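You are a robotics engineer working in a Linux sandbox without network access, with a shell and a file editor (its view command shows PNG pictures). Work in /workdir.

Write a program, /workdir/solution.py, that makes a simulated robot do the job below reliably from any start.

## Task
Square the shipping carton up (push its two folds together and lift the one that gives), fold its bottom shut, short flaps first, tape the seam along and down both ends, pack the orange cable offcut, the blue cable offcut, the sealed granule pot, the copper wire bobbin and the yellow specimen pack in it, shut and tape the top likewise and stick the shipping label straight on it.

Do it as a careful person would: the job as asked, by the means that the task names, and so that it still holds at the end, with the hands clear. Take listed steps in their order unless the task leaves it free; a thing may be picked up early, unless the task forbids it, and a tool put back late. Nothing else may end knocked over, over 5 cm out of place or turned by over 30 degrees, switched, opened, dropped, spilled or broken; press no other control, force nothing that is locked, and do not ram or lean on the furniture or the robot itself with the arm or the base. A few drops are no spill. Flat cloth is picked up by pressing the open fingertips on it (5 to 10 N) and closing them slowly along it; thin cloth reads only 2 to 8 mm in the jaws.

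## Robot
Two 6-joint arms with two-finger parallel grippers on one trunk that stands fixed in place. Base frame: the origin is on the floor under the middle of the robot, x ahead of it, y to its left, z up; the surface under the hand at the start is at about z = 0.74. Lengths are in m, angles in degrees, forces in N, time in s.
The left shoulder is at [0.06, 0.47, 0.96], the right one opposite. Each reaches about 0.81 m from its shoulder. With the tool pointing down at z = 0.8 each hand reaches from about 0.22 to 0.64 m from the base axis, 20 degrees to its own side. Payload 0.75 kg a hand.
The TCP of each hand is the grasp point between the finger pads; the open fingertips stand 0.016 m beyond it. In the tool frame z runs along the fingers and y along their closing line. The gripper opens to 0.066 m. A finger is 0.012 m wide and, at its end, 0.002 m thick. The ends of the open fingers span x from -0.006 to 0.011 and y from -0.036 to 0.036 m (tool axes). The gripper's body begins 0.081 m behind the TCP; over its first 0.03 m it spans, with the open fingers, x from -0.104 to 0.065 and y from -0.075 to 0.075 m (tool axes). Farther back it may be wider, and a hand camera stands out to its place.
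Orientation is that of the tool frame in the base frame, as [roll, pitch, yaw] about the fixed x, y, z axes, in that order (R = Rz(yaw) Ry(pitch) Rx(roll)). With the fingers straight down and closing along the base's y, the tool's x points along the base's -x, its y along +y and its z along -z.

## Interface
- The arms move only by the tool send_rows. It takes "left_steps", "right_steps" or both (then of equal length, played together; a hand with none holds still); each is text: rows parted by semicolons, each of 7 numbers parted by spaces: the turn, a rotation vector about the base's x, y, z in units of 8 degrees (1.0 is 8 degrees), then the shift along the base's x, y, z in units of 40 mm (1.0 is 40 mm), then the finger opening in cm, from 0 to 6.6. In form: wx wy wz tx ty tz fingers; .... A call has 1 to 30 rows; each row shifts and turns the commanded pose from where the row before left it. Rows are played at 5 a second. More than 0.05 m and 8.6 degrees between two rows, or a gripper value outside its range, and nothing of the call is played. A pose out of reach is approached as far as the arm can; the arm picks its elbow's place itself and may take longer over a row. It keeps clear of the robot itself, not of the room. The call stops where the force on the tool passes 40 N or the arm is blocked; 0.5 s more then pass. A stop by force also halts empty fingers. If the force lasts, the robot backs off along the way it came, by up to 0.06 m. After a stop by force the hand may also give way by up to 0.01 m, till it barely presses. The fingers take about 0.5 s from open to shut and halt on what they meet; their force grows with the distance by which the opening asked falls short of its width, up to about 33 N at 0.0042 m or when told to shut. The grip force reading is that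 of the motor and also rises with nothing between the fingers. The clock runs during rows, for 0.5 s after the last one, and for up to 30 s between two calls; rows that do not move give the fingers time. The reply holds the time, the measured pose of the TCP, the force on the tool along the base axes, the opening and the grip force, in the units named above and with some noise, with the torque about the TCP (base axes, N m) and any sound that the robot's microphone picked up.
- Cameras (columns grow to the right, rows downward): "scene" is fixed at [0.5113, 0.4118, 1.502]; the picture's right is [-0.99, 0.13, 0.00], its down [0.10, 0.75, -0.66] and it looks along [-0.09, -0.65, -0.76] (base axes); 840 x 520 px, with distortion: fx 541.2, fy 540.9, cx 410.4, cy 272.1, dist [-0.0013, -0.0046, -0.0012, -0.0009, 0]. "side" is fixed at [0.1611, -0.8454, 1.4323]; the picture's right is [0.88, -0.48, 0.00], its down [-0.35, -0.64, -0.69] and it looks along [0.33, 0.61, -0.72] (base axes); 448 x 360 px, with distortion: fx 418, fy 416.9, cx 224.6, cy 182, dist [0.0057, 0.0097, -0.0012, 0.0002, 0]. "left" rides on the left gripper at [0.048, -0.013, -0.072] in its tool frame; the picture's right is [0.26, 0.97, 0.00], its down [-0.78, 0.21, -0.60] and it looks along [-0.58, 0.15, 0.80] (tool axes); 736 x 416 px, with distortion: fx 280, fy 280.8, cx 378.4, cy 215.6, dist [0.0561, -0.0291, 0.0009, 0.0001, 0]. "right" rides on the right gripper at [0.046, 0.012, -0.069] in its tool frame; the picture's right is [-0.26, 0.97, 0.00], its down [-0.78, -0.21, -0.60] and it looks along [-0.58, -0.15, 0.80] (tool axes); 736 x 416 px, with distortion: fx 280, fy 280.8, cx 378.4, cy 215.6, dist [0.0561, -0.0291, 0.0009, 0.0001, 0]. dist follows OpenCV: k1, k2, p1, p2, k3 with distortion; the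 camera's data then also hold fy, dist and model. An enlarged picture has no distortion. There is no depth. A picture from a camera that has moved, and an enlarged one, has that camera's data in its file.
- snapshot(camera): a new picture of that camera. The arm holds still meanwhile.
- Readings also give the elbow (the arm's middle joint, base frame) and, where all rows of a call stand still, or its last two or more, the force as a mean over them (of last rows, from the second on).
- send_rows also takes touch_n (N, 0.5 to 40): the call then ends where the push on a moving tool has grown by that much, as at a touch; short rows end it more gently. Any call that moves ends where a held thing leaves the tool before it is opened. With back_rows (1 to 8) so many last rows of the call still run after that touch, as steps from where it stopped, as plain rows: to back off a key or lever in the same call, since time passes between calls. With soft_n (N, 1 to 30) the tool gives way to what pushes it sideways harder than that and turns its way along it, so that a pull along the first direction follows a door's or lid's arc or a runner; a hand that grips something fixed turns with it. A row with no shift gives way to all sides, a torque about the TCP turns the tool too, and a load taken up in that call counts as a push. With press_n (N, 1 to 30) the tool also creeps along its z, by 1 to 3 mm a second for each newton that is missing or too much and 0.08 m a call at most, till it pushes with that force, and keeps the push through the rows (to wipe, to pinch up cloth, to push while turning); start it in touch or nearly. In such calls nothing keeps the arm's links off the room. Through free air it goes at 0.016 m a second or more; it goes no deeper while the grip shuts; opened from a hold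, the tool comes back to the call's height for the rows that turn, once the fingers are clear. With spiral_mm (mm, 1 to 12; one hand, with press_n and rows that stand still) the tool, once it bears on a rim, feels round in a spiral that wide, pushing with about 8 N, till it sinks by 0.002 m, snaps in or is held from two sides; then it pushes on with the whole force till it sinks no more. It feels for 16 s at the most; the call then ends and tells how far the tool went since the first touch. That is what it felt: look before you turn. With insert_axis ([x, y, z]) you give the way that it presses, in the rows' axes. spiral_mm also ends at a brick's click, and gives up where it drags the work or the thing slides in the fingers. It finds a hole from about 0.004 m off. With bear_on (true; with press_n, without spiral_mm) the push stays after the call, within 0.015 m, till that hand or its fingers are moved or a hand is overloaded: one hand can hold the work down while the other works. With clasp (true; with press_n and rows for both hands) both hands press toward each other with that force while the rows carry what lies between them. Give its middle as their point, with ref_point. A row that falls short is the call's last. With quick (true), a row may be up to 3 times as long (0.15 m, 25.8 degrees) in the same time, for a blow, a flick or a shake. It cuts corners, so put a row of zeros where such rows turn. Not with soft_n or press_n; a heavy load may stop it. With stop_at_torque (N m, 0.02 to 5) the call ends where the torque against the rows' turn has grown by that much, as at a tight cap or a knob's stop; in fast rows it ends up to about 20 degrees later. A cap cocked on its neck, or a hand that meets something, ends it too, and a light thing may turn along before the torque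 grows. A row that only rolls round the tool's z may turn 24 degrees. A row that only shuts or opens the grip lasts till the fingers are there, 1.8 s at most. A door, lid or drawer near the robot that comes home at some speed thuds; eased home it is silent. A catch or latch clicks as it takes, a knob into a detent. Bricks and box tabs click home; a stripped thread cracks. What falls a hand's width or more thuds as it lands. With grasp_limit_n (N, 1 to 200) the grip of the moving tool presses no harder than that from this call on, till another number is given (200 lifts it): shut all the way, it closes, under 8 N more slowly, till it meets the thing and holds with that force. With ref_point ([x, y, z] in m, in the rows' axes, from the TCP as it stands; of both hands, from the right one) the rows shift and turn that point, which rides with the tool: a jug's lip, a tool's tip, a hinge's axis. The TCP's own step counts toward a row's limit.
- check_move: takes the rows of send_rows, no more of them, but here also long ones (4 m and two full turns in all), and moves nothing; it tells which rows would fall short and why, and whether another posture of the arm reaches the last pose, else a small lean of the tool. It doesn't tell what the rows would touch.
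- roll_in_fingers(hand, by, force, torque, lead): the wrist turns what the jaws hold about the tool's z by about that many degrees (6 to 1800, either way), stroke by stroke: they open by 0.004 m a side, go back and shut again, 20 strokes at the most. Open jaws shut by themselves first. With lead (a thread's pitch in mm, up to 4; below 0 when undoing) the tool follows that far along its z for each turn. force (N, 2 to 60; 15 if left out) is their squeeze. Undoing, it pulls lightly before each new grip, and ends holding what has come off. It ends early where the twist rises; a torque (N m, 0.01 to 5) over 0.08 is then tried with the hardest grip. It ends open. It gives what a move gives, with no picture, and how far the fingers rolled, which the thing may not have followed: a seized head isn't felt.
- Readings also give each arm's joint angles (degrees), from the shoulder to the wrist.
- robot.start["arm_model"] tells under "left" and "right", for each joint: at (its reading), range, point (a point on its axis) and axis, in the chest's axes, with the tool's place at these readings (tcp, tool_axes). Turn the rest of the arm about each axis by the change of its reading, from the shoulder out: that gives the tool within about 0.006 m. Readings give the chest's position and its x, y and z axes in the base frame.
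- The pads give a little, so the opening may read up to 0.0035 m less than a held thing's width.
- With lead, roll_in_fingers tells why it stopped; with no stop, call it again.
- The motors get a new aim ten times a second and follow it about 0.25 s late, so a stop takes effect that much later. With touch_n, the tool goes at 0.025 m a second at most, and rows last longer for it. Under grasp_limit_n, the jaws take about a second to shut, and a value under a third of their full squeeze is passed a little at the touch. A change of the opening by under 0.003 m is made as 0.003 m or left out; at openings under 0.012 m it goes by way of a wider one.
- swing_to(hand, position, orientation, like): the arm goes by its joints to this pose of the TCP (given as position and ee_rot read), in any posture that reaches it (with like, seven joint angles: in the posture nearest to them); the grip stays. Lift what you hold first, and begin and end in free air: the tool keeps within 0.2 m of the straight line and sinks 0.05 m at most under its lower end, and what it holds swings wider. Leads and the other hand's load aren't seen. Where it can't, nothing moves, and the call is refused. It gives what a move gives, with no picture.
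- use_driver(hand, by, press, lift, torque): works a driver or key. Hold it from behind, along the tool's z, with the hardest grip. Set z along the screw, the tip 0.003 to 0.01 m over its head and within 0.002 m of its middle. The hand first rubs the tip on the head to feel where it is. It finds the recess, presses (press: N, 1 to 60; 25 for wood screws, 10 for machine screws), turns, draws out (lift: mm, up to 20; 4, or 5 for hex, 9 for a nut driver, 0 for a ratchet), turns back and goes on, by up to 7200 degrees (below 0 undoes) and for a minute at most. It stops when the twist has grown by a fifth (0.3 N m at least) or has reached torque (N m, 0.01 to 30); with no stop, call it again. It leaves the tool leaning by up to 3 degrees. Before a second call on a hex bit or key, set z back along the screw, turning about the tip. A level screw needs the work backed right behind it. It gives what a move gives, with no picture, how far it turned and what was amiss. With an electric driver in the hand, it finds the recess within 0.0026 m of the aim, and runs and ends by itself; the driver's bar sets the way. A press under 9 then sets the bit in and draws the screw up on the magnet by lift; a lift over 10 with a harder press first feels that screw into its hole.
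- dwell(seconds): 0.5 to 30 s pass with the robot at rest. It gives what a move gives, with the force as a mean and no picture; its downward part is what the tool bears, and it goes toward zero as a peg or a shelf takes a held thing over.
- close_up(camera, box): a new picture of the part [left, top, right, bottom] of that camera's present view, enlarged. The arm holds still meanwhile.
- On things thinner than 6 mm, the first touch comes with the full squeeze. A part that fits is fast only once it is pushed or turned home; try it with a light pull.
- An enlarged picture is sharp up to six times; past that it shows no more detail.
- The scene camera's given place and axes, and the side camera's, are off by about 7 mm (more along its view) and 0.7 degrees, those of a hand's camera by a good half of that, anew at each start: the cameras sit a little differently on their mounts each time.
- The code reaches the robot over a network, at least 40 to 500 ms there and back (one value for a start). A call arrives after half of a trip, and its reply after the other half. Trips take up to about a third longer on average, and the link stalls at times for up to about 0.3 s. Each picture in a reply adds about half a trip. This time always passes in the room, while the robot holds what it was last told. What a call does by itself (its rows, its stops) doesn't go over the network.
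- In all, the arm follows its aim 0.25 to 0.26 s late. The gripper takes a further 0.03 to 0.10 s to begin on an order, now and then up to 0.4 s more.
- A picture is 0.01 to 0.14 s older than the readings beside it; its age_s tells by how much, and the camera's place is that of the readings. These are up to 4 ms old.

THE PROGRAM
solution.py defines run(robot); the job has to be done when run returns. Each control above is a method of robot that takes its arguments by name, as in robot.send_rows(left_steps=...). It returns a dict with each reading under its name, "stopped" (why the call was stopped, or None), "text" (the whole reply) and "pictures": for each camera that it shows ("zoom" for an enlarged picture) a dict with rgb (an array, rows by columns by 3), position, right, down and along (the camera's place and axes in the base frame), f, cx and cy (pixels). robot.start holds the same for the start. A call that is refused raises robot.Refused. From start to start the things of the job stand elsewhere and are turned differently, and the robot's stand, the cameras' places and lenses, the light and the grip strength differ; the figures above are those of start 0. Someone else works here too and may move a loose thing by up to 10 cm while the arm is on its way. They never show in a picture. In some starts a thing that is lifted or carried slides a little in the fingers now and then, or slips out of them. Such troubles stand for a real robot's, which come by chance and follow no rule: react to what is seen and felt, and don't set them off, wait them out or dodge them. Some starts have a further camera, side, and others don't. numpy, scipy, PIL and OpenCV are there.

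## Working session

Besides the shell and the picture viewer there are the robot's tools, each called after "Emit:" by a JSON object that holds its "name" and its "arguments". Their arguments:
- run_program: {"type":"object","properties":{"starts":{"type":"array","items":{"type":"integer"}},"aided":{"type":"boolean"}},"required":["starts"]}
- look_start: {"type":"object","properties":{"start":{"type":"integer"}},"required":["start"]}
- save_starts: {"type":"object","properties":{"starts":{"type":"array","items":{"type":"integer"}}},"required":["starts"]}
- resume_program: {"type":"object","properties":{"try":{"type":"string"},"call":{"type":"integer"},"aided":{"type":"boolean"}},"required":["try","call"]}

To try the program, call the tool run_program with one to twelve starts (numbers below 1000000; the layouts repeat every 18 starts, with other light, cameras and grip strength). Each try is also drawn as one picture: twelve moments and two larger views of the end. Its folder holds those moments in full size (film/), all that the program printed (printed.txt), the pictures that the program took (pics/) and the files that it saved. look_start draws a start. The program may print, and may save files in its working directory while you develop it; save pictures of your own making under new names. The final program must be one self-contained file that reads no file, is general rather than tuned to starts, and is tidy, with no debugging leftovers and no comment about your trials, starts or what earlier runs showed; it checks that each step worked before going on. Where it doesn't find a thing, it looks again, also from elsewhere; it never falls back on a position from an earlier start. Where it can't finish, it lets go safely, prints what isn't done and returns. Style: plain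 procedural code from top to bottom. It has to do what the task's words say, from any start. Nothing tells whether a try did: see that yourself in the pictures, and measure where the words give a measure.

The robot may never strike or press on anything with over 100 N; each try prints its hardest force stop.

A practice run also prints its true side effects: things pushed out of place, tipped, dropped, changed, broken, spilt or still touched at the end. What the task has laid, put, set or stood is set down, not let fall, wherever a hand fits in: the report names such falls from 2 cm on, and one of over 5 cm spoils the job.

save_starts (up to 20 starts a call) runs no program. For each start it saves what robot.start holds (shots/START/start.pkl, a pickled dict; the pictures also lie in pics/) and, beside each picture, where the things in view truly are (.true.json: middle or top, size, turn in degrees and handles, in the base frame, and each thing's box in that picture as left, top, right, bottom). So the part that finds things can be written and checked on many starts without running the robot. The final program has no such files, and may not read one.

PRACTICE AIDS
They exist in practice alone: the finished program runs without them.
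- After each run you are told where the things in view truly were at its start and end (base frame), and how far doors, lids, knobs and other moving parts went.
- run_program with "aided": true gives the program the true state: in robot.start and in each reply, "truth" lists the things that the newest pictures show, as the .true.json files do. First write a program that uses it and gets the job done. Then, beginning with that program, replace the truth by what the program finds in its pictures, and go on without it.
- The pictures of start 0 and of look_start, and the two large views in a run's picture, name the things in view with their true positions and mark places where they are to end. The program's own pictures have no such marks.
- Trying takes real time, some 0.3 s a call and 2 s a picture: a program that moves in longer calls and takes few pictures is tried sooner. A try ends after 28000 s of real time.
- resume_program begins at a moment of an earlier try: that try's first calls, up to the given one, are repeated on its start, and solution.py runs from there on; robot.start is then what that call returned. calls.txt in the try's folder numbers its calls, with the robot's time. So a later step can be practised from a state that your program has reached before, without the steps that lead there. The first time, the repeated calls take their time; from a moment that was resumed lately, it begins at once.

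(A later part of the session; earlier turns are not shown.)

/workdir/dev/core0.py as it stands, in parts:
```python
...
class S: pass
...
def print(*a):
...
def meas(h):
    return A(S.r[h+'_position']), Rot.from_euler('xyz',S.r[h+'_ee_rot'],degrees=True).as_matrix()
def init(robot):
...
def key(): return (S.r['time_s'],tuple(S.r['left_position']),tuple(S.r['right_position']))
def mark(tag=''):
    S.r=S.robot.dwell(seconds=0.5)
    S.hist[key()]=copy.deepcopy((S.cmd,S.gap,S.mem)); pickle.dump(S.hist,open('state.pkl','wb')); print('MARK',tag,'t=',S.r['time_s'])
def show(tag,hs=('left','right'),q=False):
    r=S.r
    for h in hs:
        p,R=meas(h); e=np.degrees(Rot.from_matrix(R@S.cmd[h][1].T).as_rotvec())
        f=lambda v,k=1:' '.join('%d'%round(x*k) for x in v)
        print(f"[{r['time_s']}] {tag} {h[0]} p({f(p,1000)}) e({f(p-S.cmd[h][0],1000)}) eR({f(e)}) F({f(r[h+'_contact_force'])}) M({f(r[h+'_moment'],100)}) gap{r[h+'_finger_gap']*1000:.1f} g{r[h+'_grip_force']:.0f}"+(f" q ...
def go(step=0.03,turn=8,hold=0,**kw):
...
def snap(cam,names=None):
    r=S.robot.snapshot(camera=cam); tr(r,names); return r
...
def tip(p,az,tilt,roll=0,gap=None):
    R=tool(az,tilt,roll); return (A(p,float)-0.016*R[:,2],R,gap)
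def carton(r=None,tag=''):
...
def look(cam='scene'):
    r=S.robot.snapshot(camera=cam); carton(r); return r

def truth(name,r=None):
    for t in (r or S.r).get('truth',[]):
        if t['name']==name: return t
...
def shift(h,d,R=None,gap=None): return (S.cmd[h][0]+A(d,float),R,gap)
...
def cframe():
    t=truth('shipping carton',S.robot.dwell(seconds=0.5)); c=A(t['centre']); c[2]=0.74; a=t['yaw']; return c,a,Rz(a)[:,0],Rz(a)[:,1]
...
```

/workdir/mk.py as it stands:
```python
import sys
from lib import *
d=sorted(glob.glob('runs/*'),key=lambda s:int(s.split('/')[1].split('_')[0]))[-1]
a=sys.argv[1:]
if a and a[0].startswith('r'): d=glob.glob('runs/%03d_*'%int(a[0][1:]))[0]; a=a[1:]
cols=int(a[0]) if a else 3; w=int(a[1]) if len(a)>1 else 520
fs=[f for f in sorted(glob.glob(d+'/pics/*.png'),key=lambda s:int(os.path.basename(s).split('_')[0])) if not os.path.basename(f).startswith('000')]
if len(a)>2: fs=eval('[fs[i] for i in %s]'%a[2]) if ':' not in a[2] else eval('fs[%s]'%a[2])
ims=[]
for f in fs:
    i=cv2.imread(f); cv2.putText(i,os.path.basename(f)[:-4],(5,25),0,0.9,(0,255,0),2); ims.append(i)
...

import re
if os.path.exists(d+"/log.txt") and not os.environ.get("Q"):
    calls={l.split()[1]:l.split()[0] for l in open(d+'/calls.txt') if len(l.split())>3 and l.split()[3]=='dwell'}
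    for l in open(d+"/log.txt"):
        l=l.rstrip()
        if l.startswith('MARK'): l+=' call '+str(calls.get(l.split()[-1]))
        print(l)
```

View /tmp/a.png

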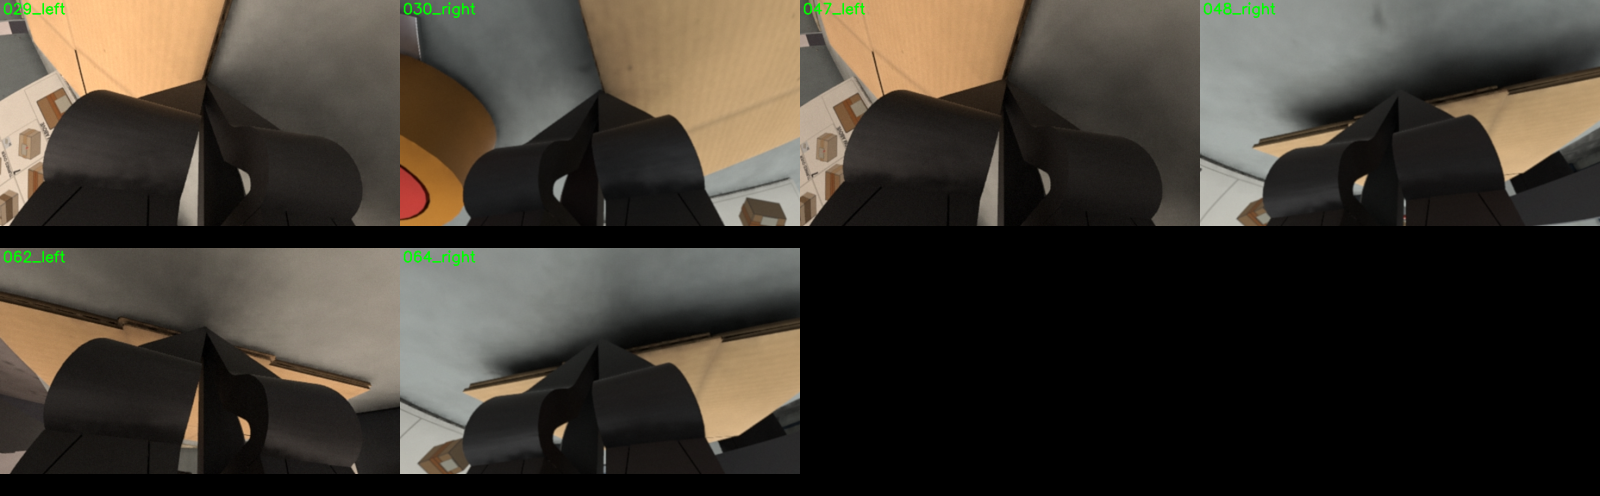

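```bash
cd /workdir; cat > dev/e6.py <<'EOF'
def run(robot):
    init(robot); look()
    c,a,e,u=cframe(); H=c+e*0.12+Z*0.003
    def arc(th,r=0.165,tilt=None):
        t=np.radians(th); n=-e*np.sin(t)+Z*np.cos(t)
        return tip(H+r*(e*np.cos(t)+Z*np.sin(t))-n*0.002+e*0.004,a+180,15+0.45*th if tilt is None else tilt)
    w0=S.cmd['right'][0]-arc(7)[0]; print(w0)
    def way(a0,a1):
        o=[]
        for th in np.arange(a0+3,a1+1,3):
            p,R,g=arc(th,0.165-0.012*min(1,th/60)); o.append((p+w0*max(0,1-(th-7)/30),R))
        return o
    for a0,a1 in((7,22),(22,46),(46,70),(70,91)):
        go(right=way(a0,a1),left=[shift('left',Z*0.001)]); show('arc%d'%a1,['right']); carton()
    look(); mark('at90')
    go(right=[shift('right',e*0.05)],step=0.005); carton(tag='back5')
    go(right=[shift('right',e*0.05+Z*0.0)],step=0.005); carton(tag='back10')
    S.r=S.robot.dwell(seconds=10); carton(tag='10s'); look()
EOF
cat dev/core0.py dev/e6.py > solution.py
```

```text
(no output)
```

Emit:
{"name": "resume_program", "arguments": {"try": "009_start4", "call": 51, "aided": true}}

```text
start 4: the program ran to its end; ended at 134 s after 12 calls; force stops 0; side effects: ship carton left is still touched; ship carton right is still touched; picture: runs/010_start4/film.png
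truly, at the start (base frame, m): shipping carton middle [0.389, -0.189, 0.742], turned -69.0 degrees; orange cable offcut middle [0.416, 0.021, 0.754], turned 178.0 degrees; shipping carton inside top [0.347, -0.205, 0.828], turned -69.0 degrees; blue cable offcut middle [0.347, 0.099, 0.752], turned -3.0 degrees; sealed granule pot middle [0.447, 0.284, 0.76], turned -5.0 degrees; copper wire bobbin middle [0.384, 0.203, 0.758], turned -173.0 degrees; yellow specimen pack middle [0.263, 0.245, 0.754], turned 167.0 degrees; shipping label middle [0.552, 0.039, 0.815], turned -86.0 degrees; shipping carton left wall middle [0.376, -0.156, 0.749], turned to 2.0 degrees (shut 90.0, open 0.0); shipping carton left bottom flap middle [0.292, -0.188, 0.749], turned to 0.0 degrees (shut 90.0, open 0.0); shipping carton front bottom flap middle [0.301, -0.223, 0.742], turned to 0.0 degrees (shut 90.0, open 0.0); shipping carton left top flap middle [0.46, -0.124, 0.749], turned to 0.0 degrees (shut 90.0, open 0.0); shipping carton front top flap middle [0.477, -0.155, 0.742], turned to 0.0 degrees (shut 90.0, open 0.0); shipping carton back wall middle [0.45, -0.347, 0.752], turned to 178.0 degrees (shut 90.0, open 0.0); shipping carton back bottom flap middle [0.362, -0.381, 0.752], turned to 0.0 degrees (shut 90.0, open 0.0); label feeder middle [0.578, 0.041, 0.777], turned -86.0 degrees
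truly, at the end (base frame, m): shipping carton middle [0.363, -0.13, 0.786], turned -68.0 degrees; orange cable offcut middle [0.548, 0.246, 0.754], turned 90.0 degrees; shipping carton inside top [0.309, -0.117, 0.867], turned -68.0 degrees; blue cable offcut middle [0.276, 0.145, 0.751], turned -1.0 degrees; sealed granule pot middle [0.447, 0.284, 0.76], turned -5.0 degrees; copper wire bobbin middle [0.384, 0.203, 0.758], turned -173.0 degrees; yellow specimen pack middle [0.263, 0.245, 0.754], turned 167.0 degrees; shipping label middle [0.552, 0.039, 0.815], turned -86.0 degrees; shipping carton right wall middle [0.426, -0.287, 0.893], turned to 25.8 degrees (shut 90.0, open 0.0); shipping carton left wall middle [0.341, -0.077, 0.807], turned to 25.8 degrees (shut 90.0, open 0.0); shipping carton back wall middle [0.405, -0.235, 0.915], turned to 154.2 degrees (shut 90.0, open 0.0); shipping carton right bottom flap middle [0.343, -0.32, 0.893], turned to 0.2 degrees (shut 90.0, open 0.0); shipping carton right top flap middle [0.51, -0.253, 0.893], turned to 0.1 degrees (shut 90.0, open 0.0); shipping carton left bottom flap middle [0.258, -0.111, 0.807], turned to 0.2 degrees (shut 90.0, open 0.0); shipping carton left top flap middle [0.425, -0.044, 0.807], turned to 0.1 degrees (shut 90.0, open 0.0); shipping carton back bottom flap middle [0.318, -0.27, 0.915], turned to 0.0 degrees (shut 90.0, open 0.0)
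truly, parts that move: shipping carton left wall turns from 90 (shut) to 0 (open) degrees: 2 at the start, 2 to 59.5 on the way, 25.8 at the end; shipping carton left bottom flap turns from 90 (shut) to 0 (open) degrees: 0 at the start, 0 to 0.2 on the way, 0.2 at the end; shipping carton front bottom flap turns from 90 (shut) to 0 (open) degrees: 0 at the start, 0 to 0.3 on the way, 0.3 at the end; shipping carton left top flap turns from 90 (shut) to 0 (open) degrees: 0 at the start, 0 to 0.1 on the way, 0.1 at the end; shipping carton front top flap turns from 90 (shut) to 0 (open) degrees: 0 at the start, 0 to 0.3 on the way, 0.3 at the end; shipping carton back wall turns from 90 (shut) to 0 (open) degrees: 178 at the start, 120.5 to 178 on the way, 154.2 at the end; shipping carton back bottom flap turns from 90 (shut) to 0 (open) degrees: 0 at the start, 0 to 0.1 on the way, 0 at the end; shipping carton right bottom flap turns from 90 (shut) to 0 (open) degrees: -0 at the start, -0 to 0.3 on the way, 0.2 at the end
```

```bash
cd /workdir; python3 mk.py 2 700 -2: | cut -c1-110 | grep -v STOP.*touch
```

```text
runs/010_start4 2
NO STATE
   T  C(361 -130 742) yaw-69 tilt0 W=7
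[ 0.0142  0.0034 -0.0032]
[108.1] arc22 r p(472 -391 820) e(4 -1 6) eR(-1 -1 -1) F(12 -23 7) M(-41 -35 -10) gap0.0 g26
   T  C(360 -131 742) yaw-70 tilt0 W=25
[110.5] arc46 r p(440 -332 866) e(-8 25 0) eR(1 1 1) F(5 -2 -2) M(-9 -18 -10) gap0.0 g26
   T  C(360 -135 743) yaw-70 tilt0 W=60
[112.9] arc70 r p(422 -280 893) e(-7 27 -4) eR(1 1 1) F(10 -2 -3) M(-20 -22 -14) gap0.0 g26
   T  C(361 -130 784) yaw-69 tilt21 W=40
[115.1] arc91 r p(406 -233 908) e(-4 25 3) eR(1 0 1) F(7 -3 2) M(-10 -1 4) gap0.0 g26
   T  C(358 -116 812) yaw-67 tilt36 W=26
   T  C(358 -115 812) yaw-67 tilt36 W=26
MARK at90 t= 116.9 call 59
   T back5 C(361 -123 799) yaw-68 tilt29 W=26
   T back10 C(362 -129 786) yaw-68 tilt22 W=26
   T 10s C(363 -130 786) yaw-68 tilt22 W=26
   T  C(363 -130 786) yaw-68 tilt22 W=26
```

View /tmp/a.png

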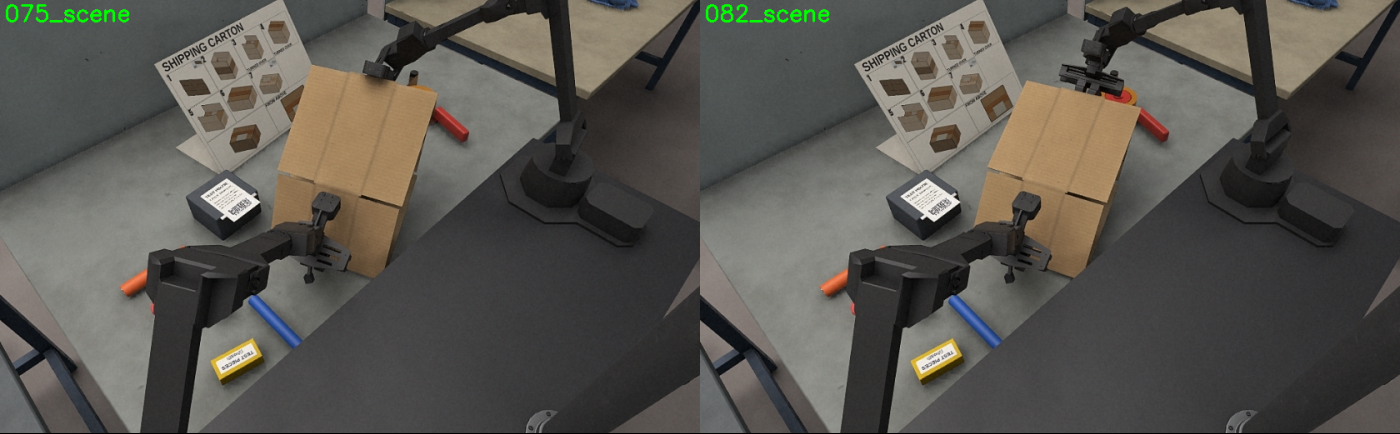

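```bash
cd /workdir; ls; ls runs; cat dev/core0.py; cat dev/e5.py; cat dev/e6.py; cat mk.py; cat lib.py
```

```text
dev
lib.py
mk.py
pics
runs
shots
solution.py
start0
002_start14
003_start14
004_start14
005_start14
006_start12
007_start12
008_start12
009_start4
010_start4
import numpy as np, cv2, json, time
from scipy.spatial.transform import Rotation as Rot
np.set_printoptions(precision=4, suppress=True, linewidth=200)
A=np.array
class S: pass
import re
_log=open('log.txt','w')
def print(*a):
    _log.write(' '.join(str(x) for x in a)+'\n'); _log.flush()
def unit(v): v=A(v,float); return v/np.linalg.norm(v)
def rot(axis,deg): return Rot.from_rotvec(unit(axis)*np.radians(deg)).as_matrix()
def Rz(d): return rot([0,0,1],d)
def Ry(d): return rot([0,1,0],d)
def Rx(d): return rot([1,0,0],d)
DOWN=np.diag([-1.,1,-1])
def frame(z,y):
    z=unit(z); y=A(y,float); y=unit(y-z*(y@z)); return np.stack([np.cross(y,z),y,z],1)
def meas(h):
    return A(S.r[h+'_position']), Rot.from_euler('xyz',S.r[h+'_ee_rot'],degrees=True).as_matrix()
def init(robot):
    S.robot=robot; S.r=robot.start
    S.cmd={h:meas(h) for h in('left','right')}
    S.gap={h:S.r[h+'_finger_gap'] for h in('left','right')}; S.mem={}; S.hist={}
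    if S.r['time_s']>0:
        for f in sorted(glob.glob('/workdir/runs/*/state.pkl'),reverse=True):
            hist=pickle.load(open(f,'rb')); k=key()
            if k in hist: S.cmd,S.gap,S.mem=hist[k]; print('resumed',f); break
        else: print('NO STATE')
import glob,pickle,copy
def key(): return (S.r['time_s'],tuple(S.r['left_position']),tuple(S.r['right_position']))
def mark(tag=''):
    S.r=S.robot.dwell(seconds=0.5)
    S.hist[key()]=copy.deepcopy((S.cmd,S.gap,S.mem)); pickle.dump(S.hist,open('state.pkl','wb')); print('MARK',tag,'t=',S.r['time_s'])
def show(tag,hs=('left','right'),q=False):
    r=S.r
    for h in hs:
        p,R=meas(h); e=np.degrees(Rot.from_matrix(R@S.cmd[h][1].T).as_rotvec())
        f=lambda v,k=1:' '.join('%d'%round(x*k) for x in v)
        print(f"[{r['time_s']}] {tag} {h[0]} p({f(p,1000)}) e({f(p-S.cmd[h][0],1000)}) eR({f(e)}) F({f(r[h+'_contact_force'])}) M({f(r[h+'_moment'],100)}) gap{r[h+'_finger_gap']*1000:.1f} g{r[h+'_grip_force']:.0f}"+(f" q({f(np.delete(r[h+'_joint angles'],2))})" if q else ''))
def go(step=0.03,turn=8,hold=0,**kw):
    ways={h:kw.pop(h) for h in('left','right') if h in kw}
    n=max(len(w) for w in ways.values())
    rows={h:[] for h in ways}
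    cur={h:(S.cmd[h][0],S.cmd[h][1],S.gap[h]) for h in ways}
    for i in range(n):
        tg={}
        for h,w in ways.items():
            t=list(w[min(i,len(w)-1)])+[None]*3
            tg[h]=tuple(cur[h][k] if t[k] is None else t[k] for k in range(3))
        m=1
        for h in ways:
            m=max(m,int(np.ceil(np.linalg.norm(A(tg[h][0])-cur[h][0])/step-1e-6)),int(np.ceil(np.degrees(Rot.from_matrix(tg[h][1]@cur[h][1].T).magnitude())/turn-1e-6)))
        for h in ways:
            w=np.degrees(Rot.from_matrix(tg[h][1]@cur[h][1].T).as_rotvec())/m/8; d=(A(tg[h][0])-cur[h][0])/m/0.04
            rows[h]+= [list(w)+list(d)+[min(6.6,tg[h][2]*100)]]*m
            cur[h]=(A(tg[h][0],float),tg[h][1],tg[h][2])
    for h in ways: rows[h]+=[[0]*6+[min(6.6,cur[h][2]*100)]]*hold
    N=len(next(iter(rows.values())))
    for a in range(0,N,30):
        S.r=S.robot.send_rows(**{h+'_steps':';'.join(' '.join('%.5f'%v for v in r) for r in rows[h][a:a+30]) for h in ways},**kw)
        if S.r['stopped']:
            print('STOP',S.r['stopped'][11:].replace('the force on the tool','F').replace(' changed by as much as was asked',' touch').split(';')[0][:110])
            m=re.search(r'row (\d+)',S.r['stopped']); k=a+(int(m.group(1)) if m else 30)
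            for h in ways:
                p,R=S.cmd[h]; pm=meas(h)[0]
                for r in rows[h][:k]: p=p+A(r[3:6])*0.04; R=Rot.from_rotvec(np.radians(A(r[:3])*8)).as_matrix()@R
                d=A(r[3:6])
                if np.linalg.norm(d)>0 and "row's line" in S.r['stopped']: d=unit(d); p=p+d*((pm-p)@d)
                elif "row's line" not in S.r['stopped']: p,R=meas(h)
                S.cmd[h]=(p,R); S.gap[h]=r[6]/100
            return S.r
    for h in ways: S.cmd[h]=cur[h][:2]; S.gap[h]=cur[h][2]
    return S.r
def snap(cam,names=None):
    r=S.robot.snapshot(camera=cam); tr(r,names); return r
def zoom(cam,box,names=None):
    r=S.robot.close_up(camera=cam,box=[int(b) for b in box]); tr(r,names); return r
def tr(r,names):
    if names is not None:
        for t in r.get('truth',[]):
            if any(n in t['name'] for n in names):
                print('   T',t['name'].replace('shipping ',''),{k:v for k,v in t.items() if k not in('name','moves','shut_open','box')})
def tool(az,tilt,roll=0): return Rz(az)@Ry(-tilt)@DOWN@Rz(roll)
def tip(p,az,tilt,roll=0,gap=None):
    R=tool(az,tilt,roll); return (A(p,float)-0.016*R[:,2],R,gap)
def carton(r=None,tag=''):
    r=r or S.r; o={}
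    for t in r.get('truth',[]):
        n=t['name'].replace('shipping carton','').strip()
        if 'carton' in t['name'] and 'now' in t:
            k=''.join(w[0] for w in n.split()); v=t['now']
            if k=='bw': v=180-v
            if k[1]=='w': k='W'
            o[k[:2]]='%s=%.0f'%(k[:2],v)
        elif t['name']=='shipping carton': o['A']="C(%d %d %d) yaw%d tilt%d"%(*[round(1000*x) for x in t['centre']],t['yaw'],t['tilt'])
    print('   T',tag,' '.join(o[k] for k in sorted(o,key=lambda k:k[::-1]) if not o[k].endswith(('=0','=-0'))))
def look(cam='scene'):
    r=S.robot.snapshot(camera=cam); carton(r); return r

def truth(name,r=None):
    for t in (r or S.r).get('truth',[]):
        if t['name']==name: return t
Z=A([0,0,1.])
def shift(h,d,R=None,gap=None): return (S.cmd[h][0]+A(d,float),R,gap)
def moveitem(h,name,to,yaw2):
    t=truth(name,S.robot.start); c=A(t['centre']); y=(t['yaw']+90)%180-90
    go(**{h:[(c+Z*0.12,tool(y,0),0.05),([c[0],c[1],0.757],)]})
    go(**{h:[(None,None,0.0)]},hold=3)
    go(**{h:[shift(h,Z*0.13),([to[0],to[1],0.89],tool(yaw2,0)),([to[0],to[1],0.758],)]})
    go(**{h:[(None,None,0.05)]},hold=2)
    go(**{h:[shift(h,Z*0.15)]})
def touch(h,d,n=5,step=0.004): return go(**{h:[shift(h,d)]},step=step,touch_n=n)
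def cframe():
    t=truth('shipping carton',S.robot.dwell(seconds=0.5)); c=A(t['centre']); c[2]=0.74; a=t['yaw']; return c,a,Rz(a)[:,0],Rz(a)[:,1]
def wall():
    for t in S.r.get('truth',[]):
        if t['name'].endswith(('left wall','right wall')): return t['now']
        if t['name'].endswith('back wall'): return 180-t['now']
def run(robot):
    init(robot)
    moveitem('left','orange cable offcut',(0.55,0.25),-90)
    moveitem('left','blue cable offcut',(0.60,0.25),-90)
    look(); mark('cleared')
    for tl,rl,tr_,rr in((42,-90,12,90),(42,-90,15,0),(20,0,15,0),(45,-90,30,90)):
        c,a,e,u=cframe()
        pl=c-e*0.137; pr=c+e*0.305; print('=====',tl,rl,tr_,rr)
        go(left=[tip(pl+Z*0.1,a,tl,rl,0),tip(pl+Z*0.015,a,tl,rl)],right=[tip(pr+Z*0.1,a+180,tr_,rr,0),tip(pr+Z*0.015,a+180,tr_,rr)])
        for h in('left','right'): touch(h,-Z*0.04)
        show('down')
        go(left=[shift('left',e*0.018-Z*0.014)],right=[shift('right',-e*0.034+Z*0.004)],step=0.004); show('push'); print(wall())
        for k in range(5):
            go(right=[shift('right',(-e*0.006 if k<3 else 0)+Z*0.005)],step=0.002); show('push',['right']); carton(tag=wall())
            if S.r['stopped'] or wall()>6: break
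        show('end',['left']); look('left'); look('right')
        if wall()>6: mark('gave'); return
        go(right=[shift('right',-Z*0.02)],step=0.005)
        go(left=[shift('left',-e*0.03+Z*0.02),shift('left',-e*0.03+Z*0.1)],right=[shift('right',e*0.05),shift('right',e*0.05+Z*0.1)],step=0.01)
def run(robot):
    init(robot); look()
    c,a,e,u=cframe(); H=c+e*0.12+Z*0.003
    def arc(th,r=0.165,tilt=None):
        t=np.radians(th); n=-e*np.sin(t)+Z*np.cos(t)
        return tip(H+r*(e*np.cos(t)+Z*np.sin(t))-n*0.002+e*0.004,a+180,15+0.45*th if tilt is None else tilt)
    w0=S.cmd['right'][0]-arc(7)[0]; print(w0)
    def way(a0,a1):
        o=[]
        for th in np.arange(a0+3,a1+1,3):
            p,R,g=arc(th,0.165-0.012*min(1,th/60)); o.append((p+w0*max(0,1-(th-7)/30),R))
        return o
    for a0,a1 in((7,22),(22,46),(46,70),(70,91)):
        go(right=way(a0,a1),left=[shift('left',Z*0.001)]); show('arc%d'%a1,['right']); carton()
    look(); mark('at90')
    go(right=[shift('right',e*0.05)],step=0.005); carton(tag='back5')
    go(right=[shift('right',e*0.05+Z*0.0)],step=0.005); carton(tag='back10')
    S.r=S.robot.dwell(seconds=10); carton(tag='10s'); look()
import sys
from lib import *
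d=sorted(glob.glob('runs/*'),key=lambda s:int(s.split('/')[1].split('_')[0]))[-1]
a=sys.argv[1:]
if a and a[0].startswith('r'): d=glob.glob('runs/%03d_*'%int(a[0][1:]))[0]; a=a[1:]
cols=int(a[0]) if a else 3; w=int(a[1]) if len(a)>1 else 520
fs=[f for f in sorted(glob.glob(d+'/pics/*.png'),key=lambda s:int(os.path.basename(s).split('_')[0])) if not os.path.basename(f).startswith('000')]
if len(a)>2: fs=eval('[fs[i] for i in %s]'%a[2]) if ':' not in a[2] else eval('fs[%s]'%a[2])
ims=[]
for f in fs:
    i=cv2.imread(f); cv2.putText(i,os.path.basename(f)[:-4],(5,25),0,0.9,(0,255,0),2); ims.append(i)
mont(ims,cols,'/tmp/a.png',(w,int(w*0.62))) if ims else 0; print(d,len(fs))

import re
if os.path.exists(d+"/log.txt") and not os.environ.get("Q"):
    calls={l.split()[1]:l.split()[0] for l in open(d+'/calls.txt') if len(l.split())>3 and l.split()[3]=='dwell'}
    for l in open(d+"/log.txt"):
        l=l.rstrip()
        if l.startswith('MARK'): l+=' call '+str(calls.get(l.split()[-1]))
        print(l)

import numpy as np, cv2, json, glob, os
def loadpic(path):
    d=json.load(open(path.replace('.png','.json')))
    d={k:(np.array(v) if isinstance(v,list) else v) for k,v in d.items()}
    d['rgb']=cv2.imread(path)[:,:,::-1].copy()
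    return d
def project(p,P):
    P=np.asarray(P,float); d=P-p['position']
    z=d@p['along']; x=d@p['right']/z; y=d@p['down']/z
    if 'dist' in p:
        k1,k2,p1,p2,k3=p['dist']; r2=x*x+y*y; s=1+k1*r2+k2*r2*r2+k3*r2**3
        x,y=x*s+2*p1*x*y+p2*(r2+2*x*x), y*s+p1*(r2+2*y*y)+2*p2*x*y
    return np.stack([p['f']*x+p['cx'],p.get('fy',p['f'])*y+p['cy']],-1)
def ray(p,uv):
    uv=np.asarray(uv,float)
    K=np.array([[p['f'],0,p['cx']],[0,p.get('fy',p['f']),p['cy']],[0,0,1]])
    n=cv2.undistortPointsIter(uv.reshape(-1,1,2),K,np.array(p.get('dist',np.zeros(5)),float),None,None,(3,30,1e-9)).reshape(uv.shape)
    return n[...,:1]*p['right']+n[...,1:]*p['down']+p['along']
def onz(p,uv,z):
    r=ray(p,uv); return p['position']+r*((z-p['position'][2])/r[...,2:])
def planeview(p,o,ex,ey,w,h,res):
    gx,gy=np.meshgrid(np.arange(int(w/res))*res,np.arange(int(h/res))*res)
    P=np.array(o)+gx[...,None]*np.array(ex)+gy[...,None]*np.array(ey)
    uv=project(p,P).astype(np.float32)
    return cv2.remap(p['rgb'],uv[...,0],uv[...,1],cv2.INTER_CUBIC)
def mont(ims,cols,out,size=None):
    ims=[cv2.imread(i) if isinstance(i,str) else i for i in ims]
    if size is None: size=(max(i.shape[1] for i in ims),max(i.shape[0] for i in ims))
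    res=[]
    for i in ims:
        s=min(size[0]/i.shape[1],size[1]/i.shape[0]); i=cv2.resize(i,None,fx=s,fy=s,interpolation=cv2.INTER_AREA if s<1 else cv2.INTER_CUBIC)
        c=np.zeros((size[1],size[0],3),np.uint8); c[:i.shape[0],:i.shape[1]]=i[:size[1],:size[0]]; res.append(c)
    while len(res)%cols: res.append(np.zeros_like(res[0]))
    cv2.imwrite(out,np.vstack([np.hstack(res[r:r+cols]) for r in range(0,len(res),cols)]))
```

View /workdir/start0/pics/000_scene.png

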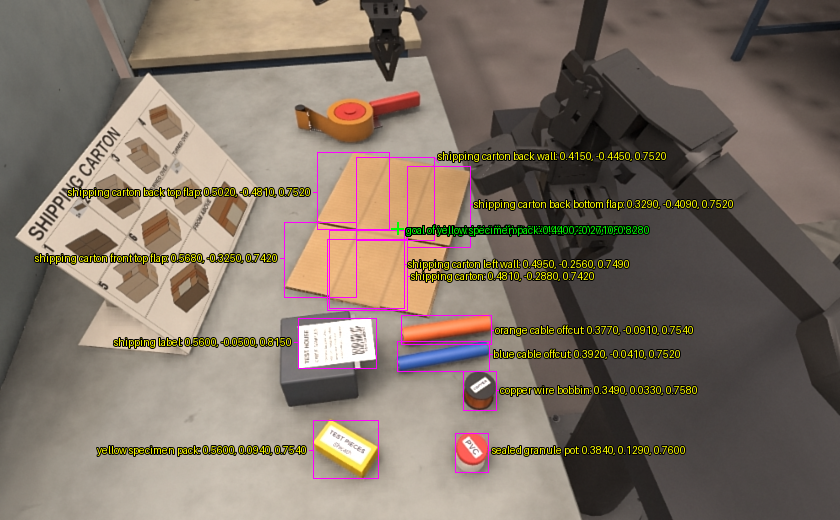

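```bash
cd /workdir; python3 -c "
import pickle,json
s=pickle.load(open('shots/14/start.pkl','rb'))
print(s.keys())
print(json.dumps(s['arm_model'])[:2500])
t=json.load(open('shots/14/pics/000_scene.true.json'))
for o in (t if isinstance(t,list) else t['things']):
    if 'gun' in o['name'] or 'label' in o['name']: print(o)
"; tail -3 runs/010_start4/calls.txt; sed -n 50,53p runs/009_start4/calls.txt | cut -c1-200; head -3 runs/010_start4/calls.txt | cut -c1-200
```

```text
dict_keys(['stopped', 'text', 'time_s', 'left_position', 'left_ee_rot', 'left_contact_force', 'left_moment', 'left_finger_gap', 'left_grip_force', 'left_joint angles', 'left_elbow', 'right_position', 'right_ee_rot', 'right_contact_force', 'right_moment', 'right_finger_gap', 'right_grip_force', 'right_joint angles', 'right_elbow', 'chest position', 'chest axes', 'pictures', 'arm_model'])
{"left": {"at": [61.18, 21.88, 0.0, 62.48, 0.05, 96.42, 61.09], "range": [[-175.0, 175.0], [-104.0, 70.0], [0.0, 0.0], [2.0, 178.0], [-175.0, 175.0], [-105.0, 126.0], [-175.0, 175.0]], "point": [[0.06, 0.47, -0.048], [0.06, 0.47, 0.0], [0.06, 0.47, 0.0], [0.1405, 0.3236, 0.2562], [0.2365, 0.1492, 0.2759], [0.2845, 0.0621, 0.2857], [0.2837, 0.0633, 0.181]], "axis": [[0.0, 0.0, -1.0], [0.8761, 0.4821, 0.0], [0.0, 0.0, 0.0], [0.8761, 0.4821, 0.0], [-0.4797, 0.8719, -0.0983], [0.8762, 0.482, -0.0008], [0.0072, -0.0115, 0.9999]], "slides": [false, false, false, false, false, false, false], "tcp": [0.2831, 0.0644, 0.086], "tool_axes": [[-1.0, 0.0008, 0.0065], [0.0009, 0.9999, 0.0115], [-0.0065, 0.0115, -0.9999]]}, "right": {"at": [30.93, 2.81, 0.0, 95.8, 0.0, 82.09, 30.81], "range": [[-175.0, 175.0], [-104.0, 70.0], [0.0, 0.0], [2.0, 178.0], [-175.0, 175.0], [-105.0, 126.0], [-175.0, 175.0]], "point": [[0.06, -0.47, -0.0481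], [0.06, -0.47, 0.0], [0.06, -0.47, 0.0], [0.1236, -0.4319, 0.2967], [0.2933, -0.3302, 0.2668], [0.3781, -0.2794, 0.2518], [0.377, -0.28, 0.1471]], "axis": [[0.0, 0.0, 1.0], [-0.514, 0.8578, 0.0], [0.0, 0.0, 0.0], [-0.514, 0.8578, 0.0], [0.8481, 0.5082, -0.1497], [-0.514, 0.8578, 0.0], [-0.0105, -0.0063, -0.9999]], "slides": [false, false, false, false, false, false, false], "tcp": [0.376, -0.2806, 0.0521], "tool_axes": [[-1.0, -0.0013, 0.0097], [-0.0013, 1.0, -0.0063], [-0.0097, -0.0063, -0.9999]]}}
{'name': 'shipping label', 'centre': [0.56, 0.0, 0.815], 'size': [0.076, 0.114, 0.0], 'yaw': -90.0, 'tilt': 0, 'foot_top_z': [0.814, 0.816], 'box': [389, 185, 432, 217]}
61 122.6 s send_rows
62 133.4 s dwell
63 133.7 s snapshot
50 103.0 s snapshot
51 104.5 s dwell
1 2.9 s send_rows
2 4.7 s send_rows
3 9.8 s send_rows
```

```bash
cd /workdir; sed -n 50,53p runs/010_start4/calls.txt; python3 -c "
import pickle
h=pickle.load(open('runs/009_start4/state.pkl','rb'))
print(list(h))"; head -5 runs/010_start4/log.txt; grep -l 'tape gun' shots/*/pics/*.true.json | head -30 | tr '\n' ' '; python3 -c "
import json
t=json.load(open('shots/0/pics/000_scene.true.json'))
for o in (t if isinstance(t,list) else t['things']):
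    if 'gun' in o['name'] or 'goal' in o['name']: print(o)
t=json.load(open('shots/12/pics/000_side.true.json'))
for o in (t if isinstance(t,list) else t['things']):
    if 'gun' in o['name'] or 'goal' in o['name']: print(o)
"
```

```text
50 103.0 s snapshot
51 104.5 s dwell
52 104.8 s snapshot
53 106.2 s dwell
[(30.8, (0.5972, 0.2501, 0.8938), (0.3619, -0.2095, 0.9942)), (104.5, (0.3157, -0.0081, 0.756), (0.4799, -0.4001, 0.7729))]
NO STATE
   T  C(361 -130 742) yaw-69 tilt0 W=7
[ 0.0142  0.0034 -0.0032]
[108.1] arc22 r p(472 -391 820) e(4 -1 6) eR(-1 -1 -1) F(12 -23 7) M(-41 -35 -10) gap0.0 g26
   T  C(360 -131 742) yaw-70 tilt0 W=25
```

```bash
cd /workdir; cat > dev/kin.py <<'EOF'
import numpy as np
from scipy.spatial.transform import Rotation as Rot
A=np.array
L1=0.3058; OFF=np.radians(11.22); L2=0.300; L3=0.1997
def unit(v): v=A(v,float); return v/np.linalg.norm(v)
def rot(axis,deg): return Rot.from_rotvec(unit(axis)*np.radians(deg)).as_matrix()
def Rz(d): return rot([0,0,1],d)
def Ry(d): return rot([0,1,0],d)
def Rx(d): return rot([1,0,0],d)
DOWN=np.diag([-1.,1,-1])
def frame(z,y):
    z=unit(z); y=A(y,float); y=unit(y-z*(y@z)); return np.stack([np.cross(y,z),y,z],1)
def tool(az,tilt,roll=0): return Rz(az)@Ry(-tilt)@DOWN@Rz(roll)
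def ik(h,p,R):
    """q1,q2,q4,q5,q6,q7 (right-arm sign convention), wrist distance, elbow, wrist; both wrist branches"""
    s=A([0.06,0.47 if h=='left' else -0.47,0.96]); w=A(p)-L3*R[:,2]; d=w-s
    q1=np.arctan2(d[1],d[0]); r=np.hypot(d[0],d[1]); D=np.linalg.norm(d); Dc=min(D,L1+L2-1e-6)
    el=np.arctan2(d[2],r); a=np.arccos(np.clip((L1*L1+Dc*Dc-L2*L2)/(2*L1*Dc),-1,1))
    up=el+a; q2=np.pi/2-up-OFF
    E=A([L1*np.cos(up),L1*np.sin(up)]); F=A([r,d[2]])*Dc/D-E; pitch=-np.arctan2(F[1],F[0]); q4=pitch-q2+np.pi/2
    Rf=Rz(np.degrees(q1))@Ry(np.degrees(pitch)); M=Rf.T@R@np.linalg.inv(Ry(-90)@DOWN)
    a5,a6,a7=Rot.from_matrix(M).as_euler('XYX',degrees=True)
    wr=lambda x:(x+180)%360-180
    sols=[(a5,a6,a7),(wr(a5+180),-a6,wr(a7+180))]
    elb=s+A([np.cos(q1)*E[0],np.sin(q1)*E[0],E[1]])
    return np.degrees([q1,q2,q4]),sols,D,elb,w
def rep(h,p,R,tag=''):
    q,sols,D,e,w=ik(h,p,R)
    print(tag,h[0],'D=%.3f'%D,'q',np.round(q),'w',np.round(sols[0]),'wrist',np.round(w,2))
if __name__=='__main__':
    rep('right',[0.432,-0.4185,1.0646],DOWN); rep('left',[0.289,0.03,1.0727],DOWN)
EOF
python3 dev/kin.py
python3 - <<'EOF'
import re
s=open('/workdir/dev/core0.py').read()
old=s[s.index("        for f in sorted(glob.glob('/workdir/runs"):s.index("import glob,pickle,copy")]
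new='''        best=(9,None,None); k=key()
        for f in sorted(glob.glob('/workdir/runs/*/state.pkl')):
            for kk,v in pickle.load(open(f,'rb')).items():
                d=abs(kk[0]-k[0])*0.001+np.abs(A(kk[1])-k[1]).max()+np.abs(A(kk[2])-k[2]).max()
                if d<=best[0]: best=(d,f,v)
        S.cmd,S.gap,S.mem=best[2]; print('resumed',best[1],'%.4f'%best[0],k if best[0]>0.001 else '')
'''
open('/workdir/dev/core0.py','w').write(s.replace(old,new))
EOF
grep -h -o '"name": "[^"]*"' shots/*/pics/*.true.json | sort | uniq -c | sort -rn | head -30; grep -rh "gun" runs/00[2-5]*/printed.txt runs/00[2-5]*/log.txt 2>/dev/null | head -3 | cut -c1-500
```

```text
 r D=0.483 q [ 8.  3. 85.] w [-0. 92.  8.] wrist [ 0.43 -0.42  1.26]
 l D=0.586 q [-63.  32.  40.] w [  0. 107. -63.] wrist [0.29 0.03 1.27]
     72 "name": "yellow specimen pack"
     72 "name": "shipping label"
     72 "name": "shipping carton left wall"
     72 "name": "shipping carton inside"
     72 "name": "shipping carton back wall"
     72 "name": "sealed granule pot"
     72 "name": "orange cable offcut"
     72 "name": "copper wire bobbin"
     72 "name": "blue cable offcut"
     68 "name": "shipping carton"
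     64 "name": "shipping carton left top flap"
     64 "name": "shipping carton left bottom flap"
     64 "name": "shipping carton front top flap"
     64 "name": "shipping carton front bottom flap"
     64 "name": "shipping carton back bottom flap"
     44 "name": "label feeder"
     28 "name": "shipping carton right bottom flap"
     16 "name": "shipping carton back top flap"
      8 "name": "shipping carton right wall"
      8 "name": "shipping carton right top flap"
      4 "name": "spindle tube"
      4 "name": "leaflet"
      4 "name": "drum stave"
[{"name": "shipping carton", "centre": [0.44, -0.215, 0.742], "size": [0.24, 0.101, 0.004], "yaw": -90.0, "tilt": 0, "foot_top_z": [0.74, 0.743]}, {"name": "orange cable offcut", "centre": [0.375, -0.04, 0.754], "size": [0.15, 0.03, 0.028], "yaw": 0.0, "tilt": 0, "foot_top_z": [0.74, 0.768]}, {"name": "shipping carton inside", "top": [0.395, -0.215, 0.828], "size": [0.228, 0.158], "yaw": -90.0}, {"name": "blue cable offcut", "centre": [0.375, 0.02, 0.752], "size": [0.15, 0.026, 0.024], "yaw": 0.
[{"name": "shipping carton", "centre": [0.44, -0.215, 0.742], "size": [0.24, 0.101, 0.004], "yaw": -90.0, "tilt": 0, "foot_top_z": [0.74, 0.743]}, {"name": "orange cable offcut", "centre": [0.375, -0.04, 0.754], "size": [0.15, 0.03, 0.028], "yaw": 0.0, "tilt": 0, "foot_top_z": [0.74, 0.768]}, {"name": "shipping carton inside", "top": [0.395, -0.215, 0.828], "size": [0.228, 0.158], "yaw": -90.0}, {"name": "blue cable offcut", "centre": [0.375, 0.02, 0.752], "size": [0.15, 0.026, 0.024], "yaw": 0.
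   T red tape gun {'centre': [0.459, -0.631, 0.769], 'size': [0.307, 0.125, 0.058], 'yaw': 10.0, 'tilt': 0, 'foot_top_z': [0.74, 0.798], 'handles': [[0.37, -0.664, 0.769]]}
```

```bash
cd /workdir; cat > dev/e7.py <<'EOF'
def gun(tag=''):
    t=truth('red tape gun')
    if t is None: print('no gun'); return
    p,R=meas('right')
    print('   G',tag,'c',R.T@(A(t['centre'])-p)*1000//1,'h',R.T@(A(t['handles'][0])-p)*1000//1 if 'handles' in t else '',{k:v for k,v in t.items() if k in('yaw','tilt','foot_top_z')})
def others():
    for t in S.r.get('truth',[]):
        if 'tape' in t['name'] and 'gun' not in t['name']: print('   ',t)
def run(robot):
    init(robot)
    hc=A([0.37,-0.664,0.769]); yaw=10; u=Rz(yaw)[:,0]
    go(left=[([0.3,0.3,1.05],DOWN)],right=[(hc+Z*0.2,tool(yaw,0),0.066)]); snap('right'); gun()
    for a,du in((0,0.045),(25,0.04),(45,0.01)):
        t=truth('red tape gun'); hc=A(t['handles'][0]); yaw=(t['yaw']+90)%180-90; u=Rz(yaw)[:,0]
        R=tool(yaw,a); g=hc+u*du+R[:,2]*0.012-Z*0.004; print('=== a',a)
        go(right=[(g-R[:,2]*0.08,R,0.05)]); go(right=[(g,R)],step=0.01); show('at',['right'])
        go(right=[(None,None,0)],hold=4); show('shut',['right']); gun()
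        go(right=[shift('right',Z*0.12)],step=0.01,hold=3); show('up',['right']); gun(); snap('right'); snap('side')
        mark('held%d'%a)
        go(right=[(g+Z*0.005,R)],step=0.01); go(right=[(None,None,0.05)],hold=3); go(right=[(g-R[:,2]*0.08,R)]); snap('right'); gun('after')
EOF
cat dev/core0.py dev/e7.py > solution.py
```

```text
(no output)
```

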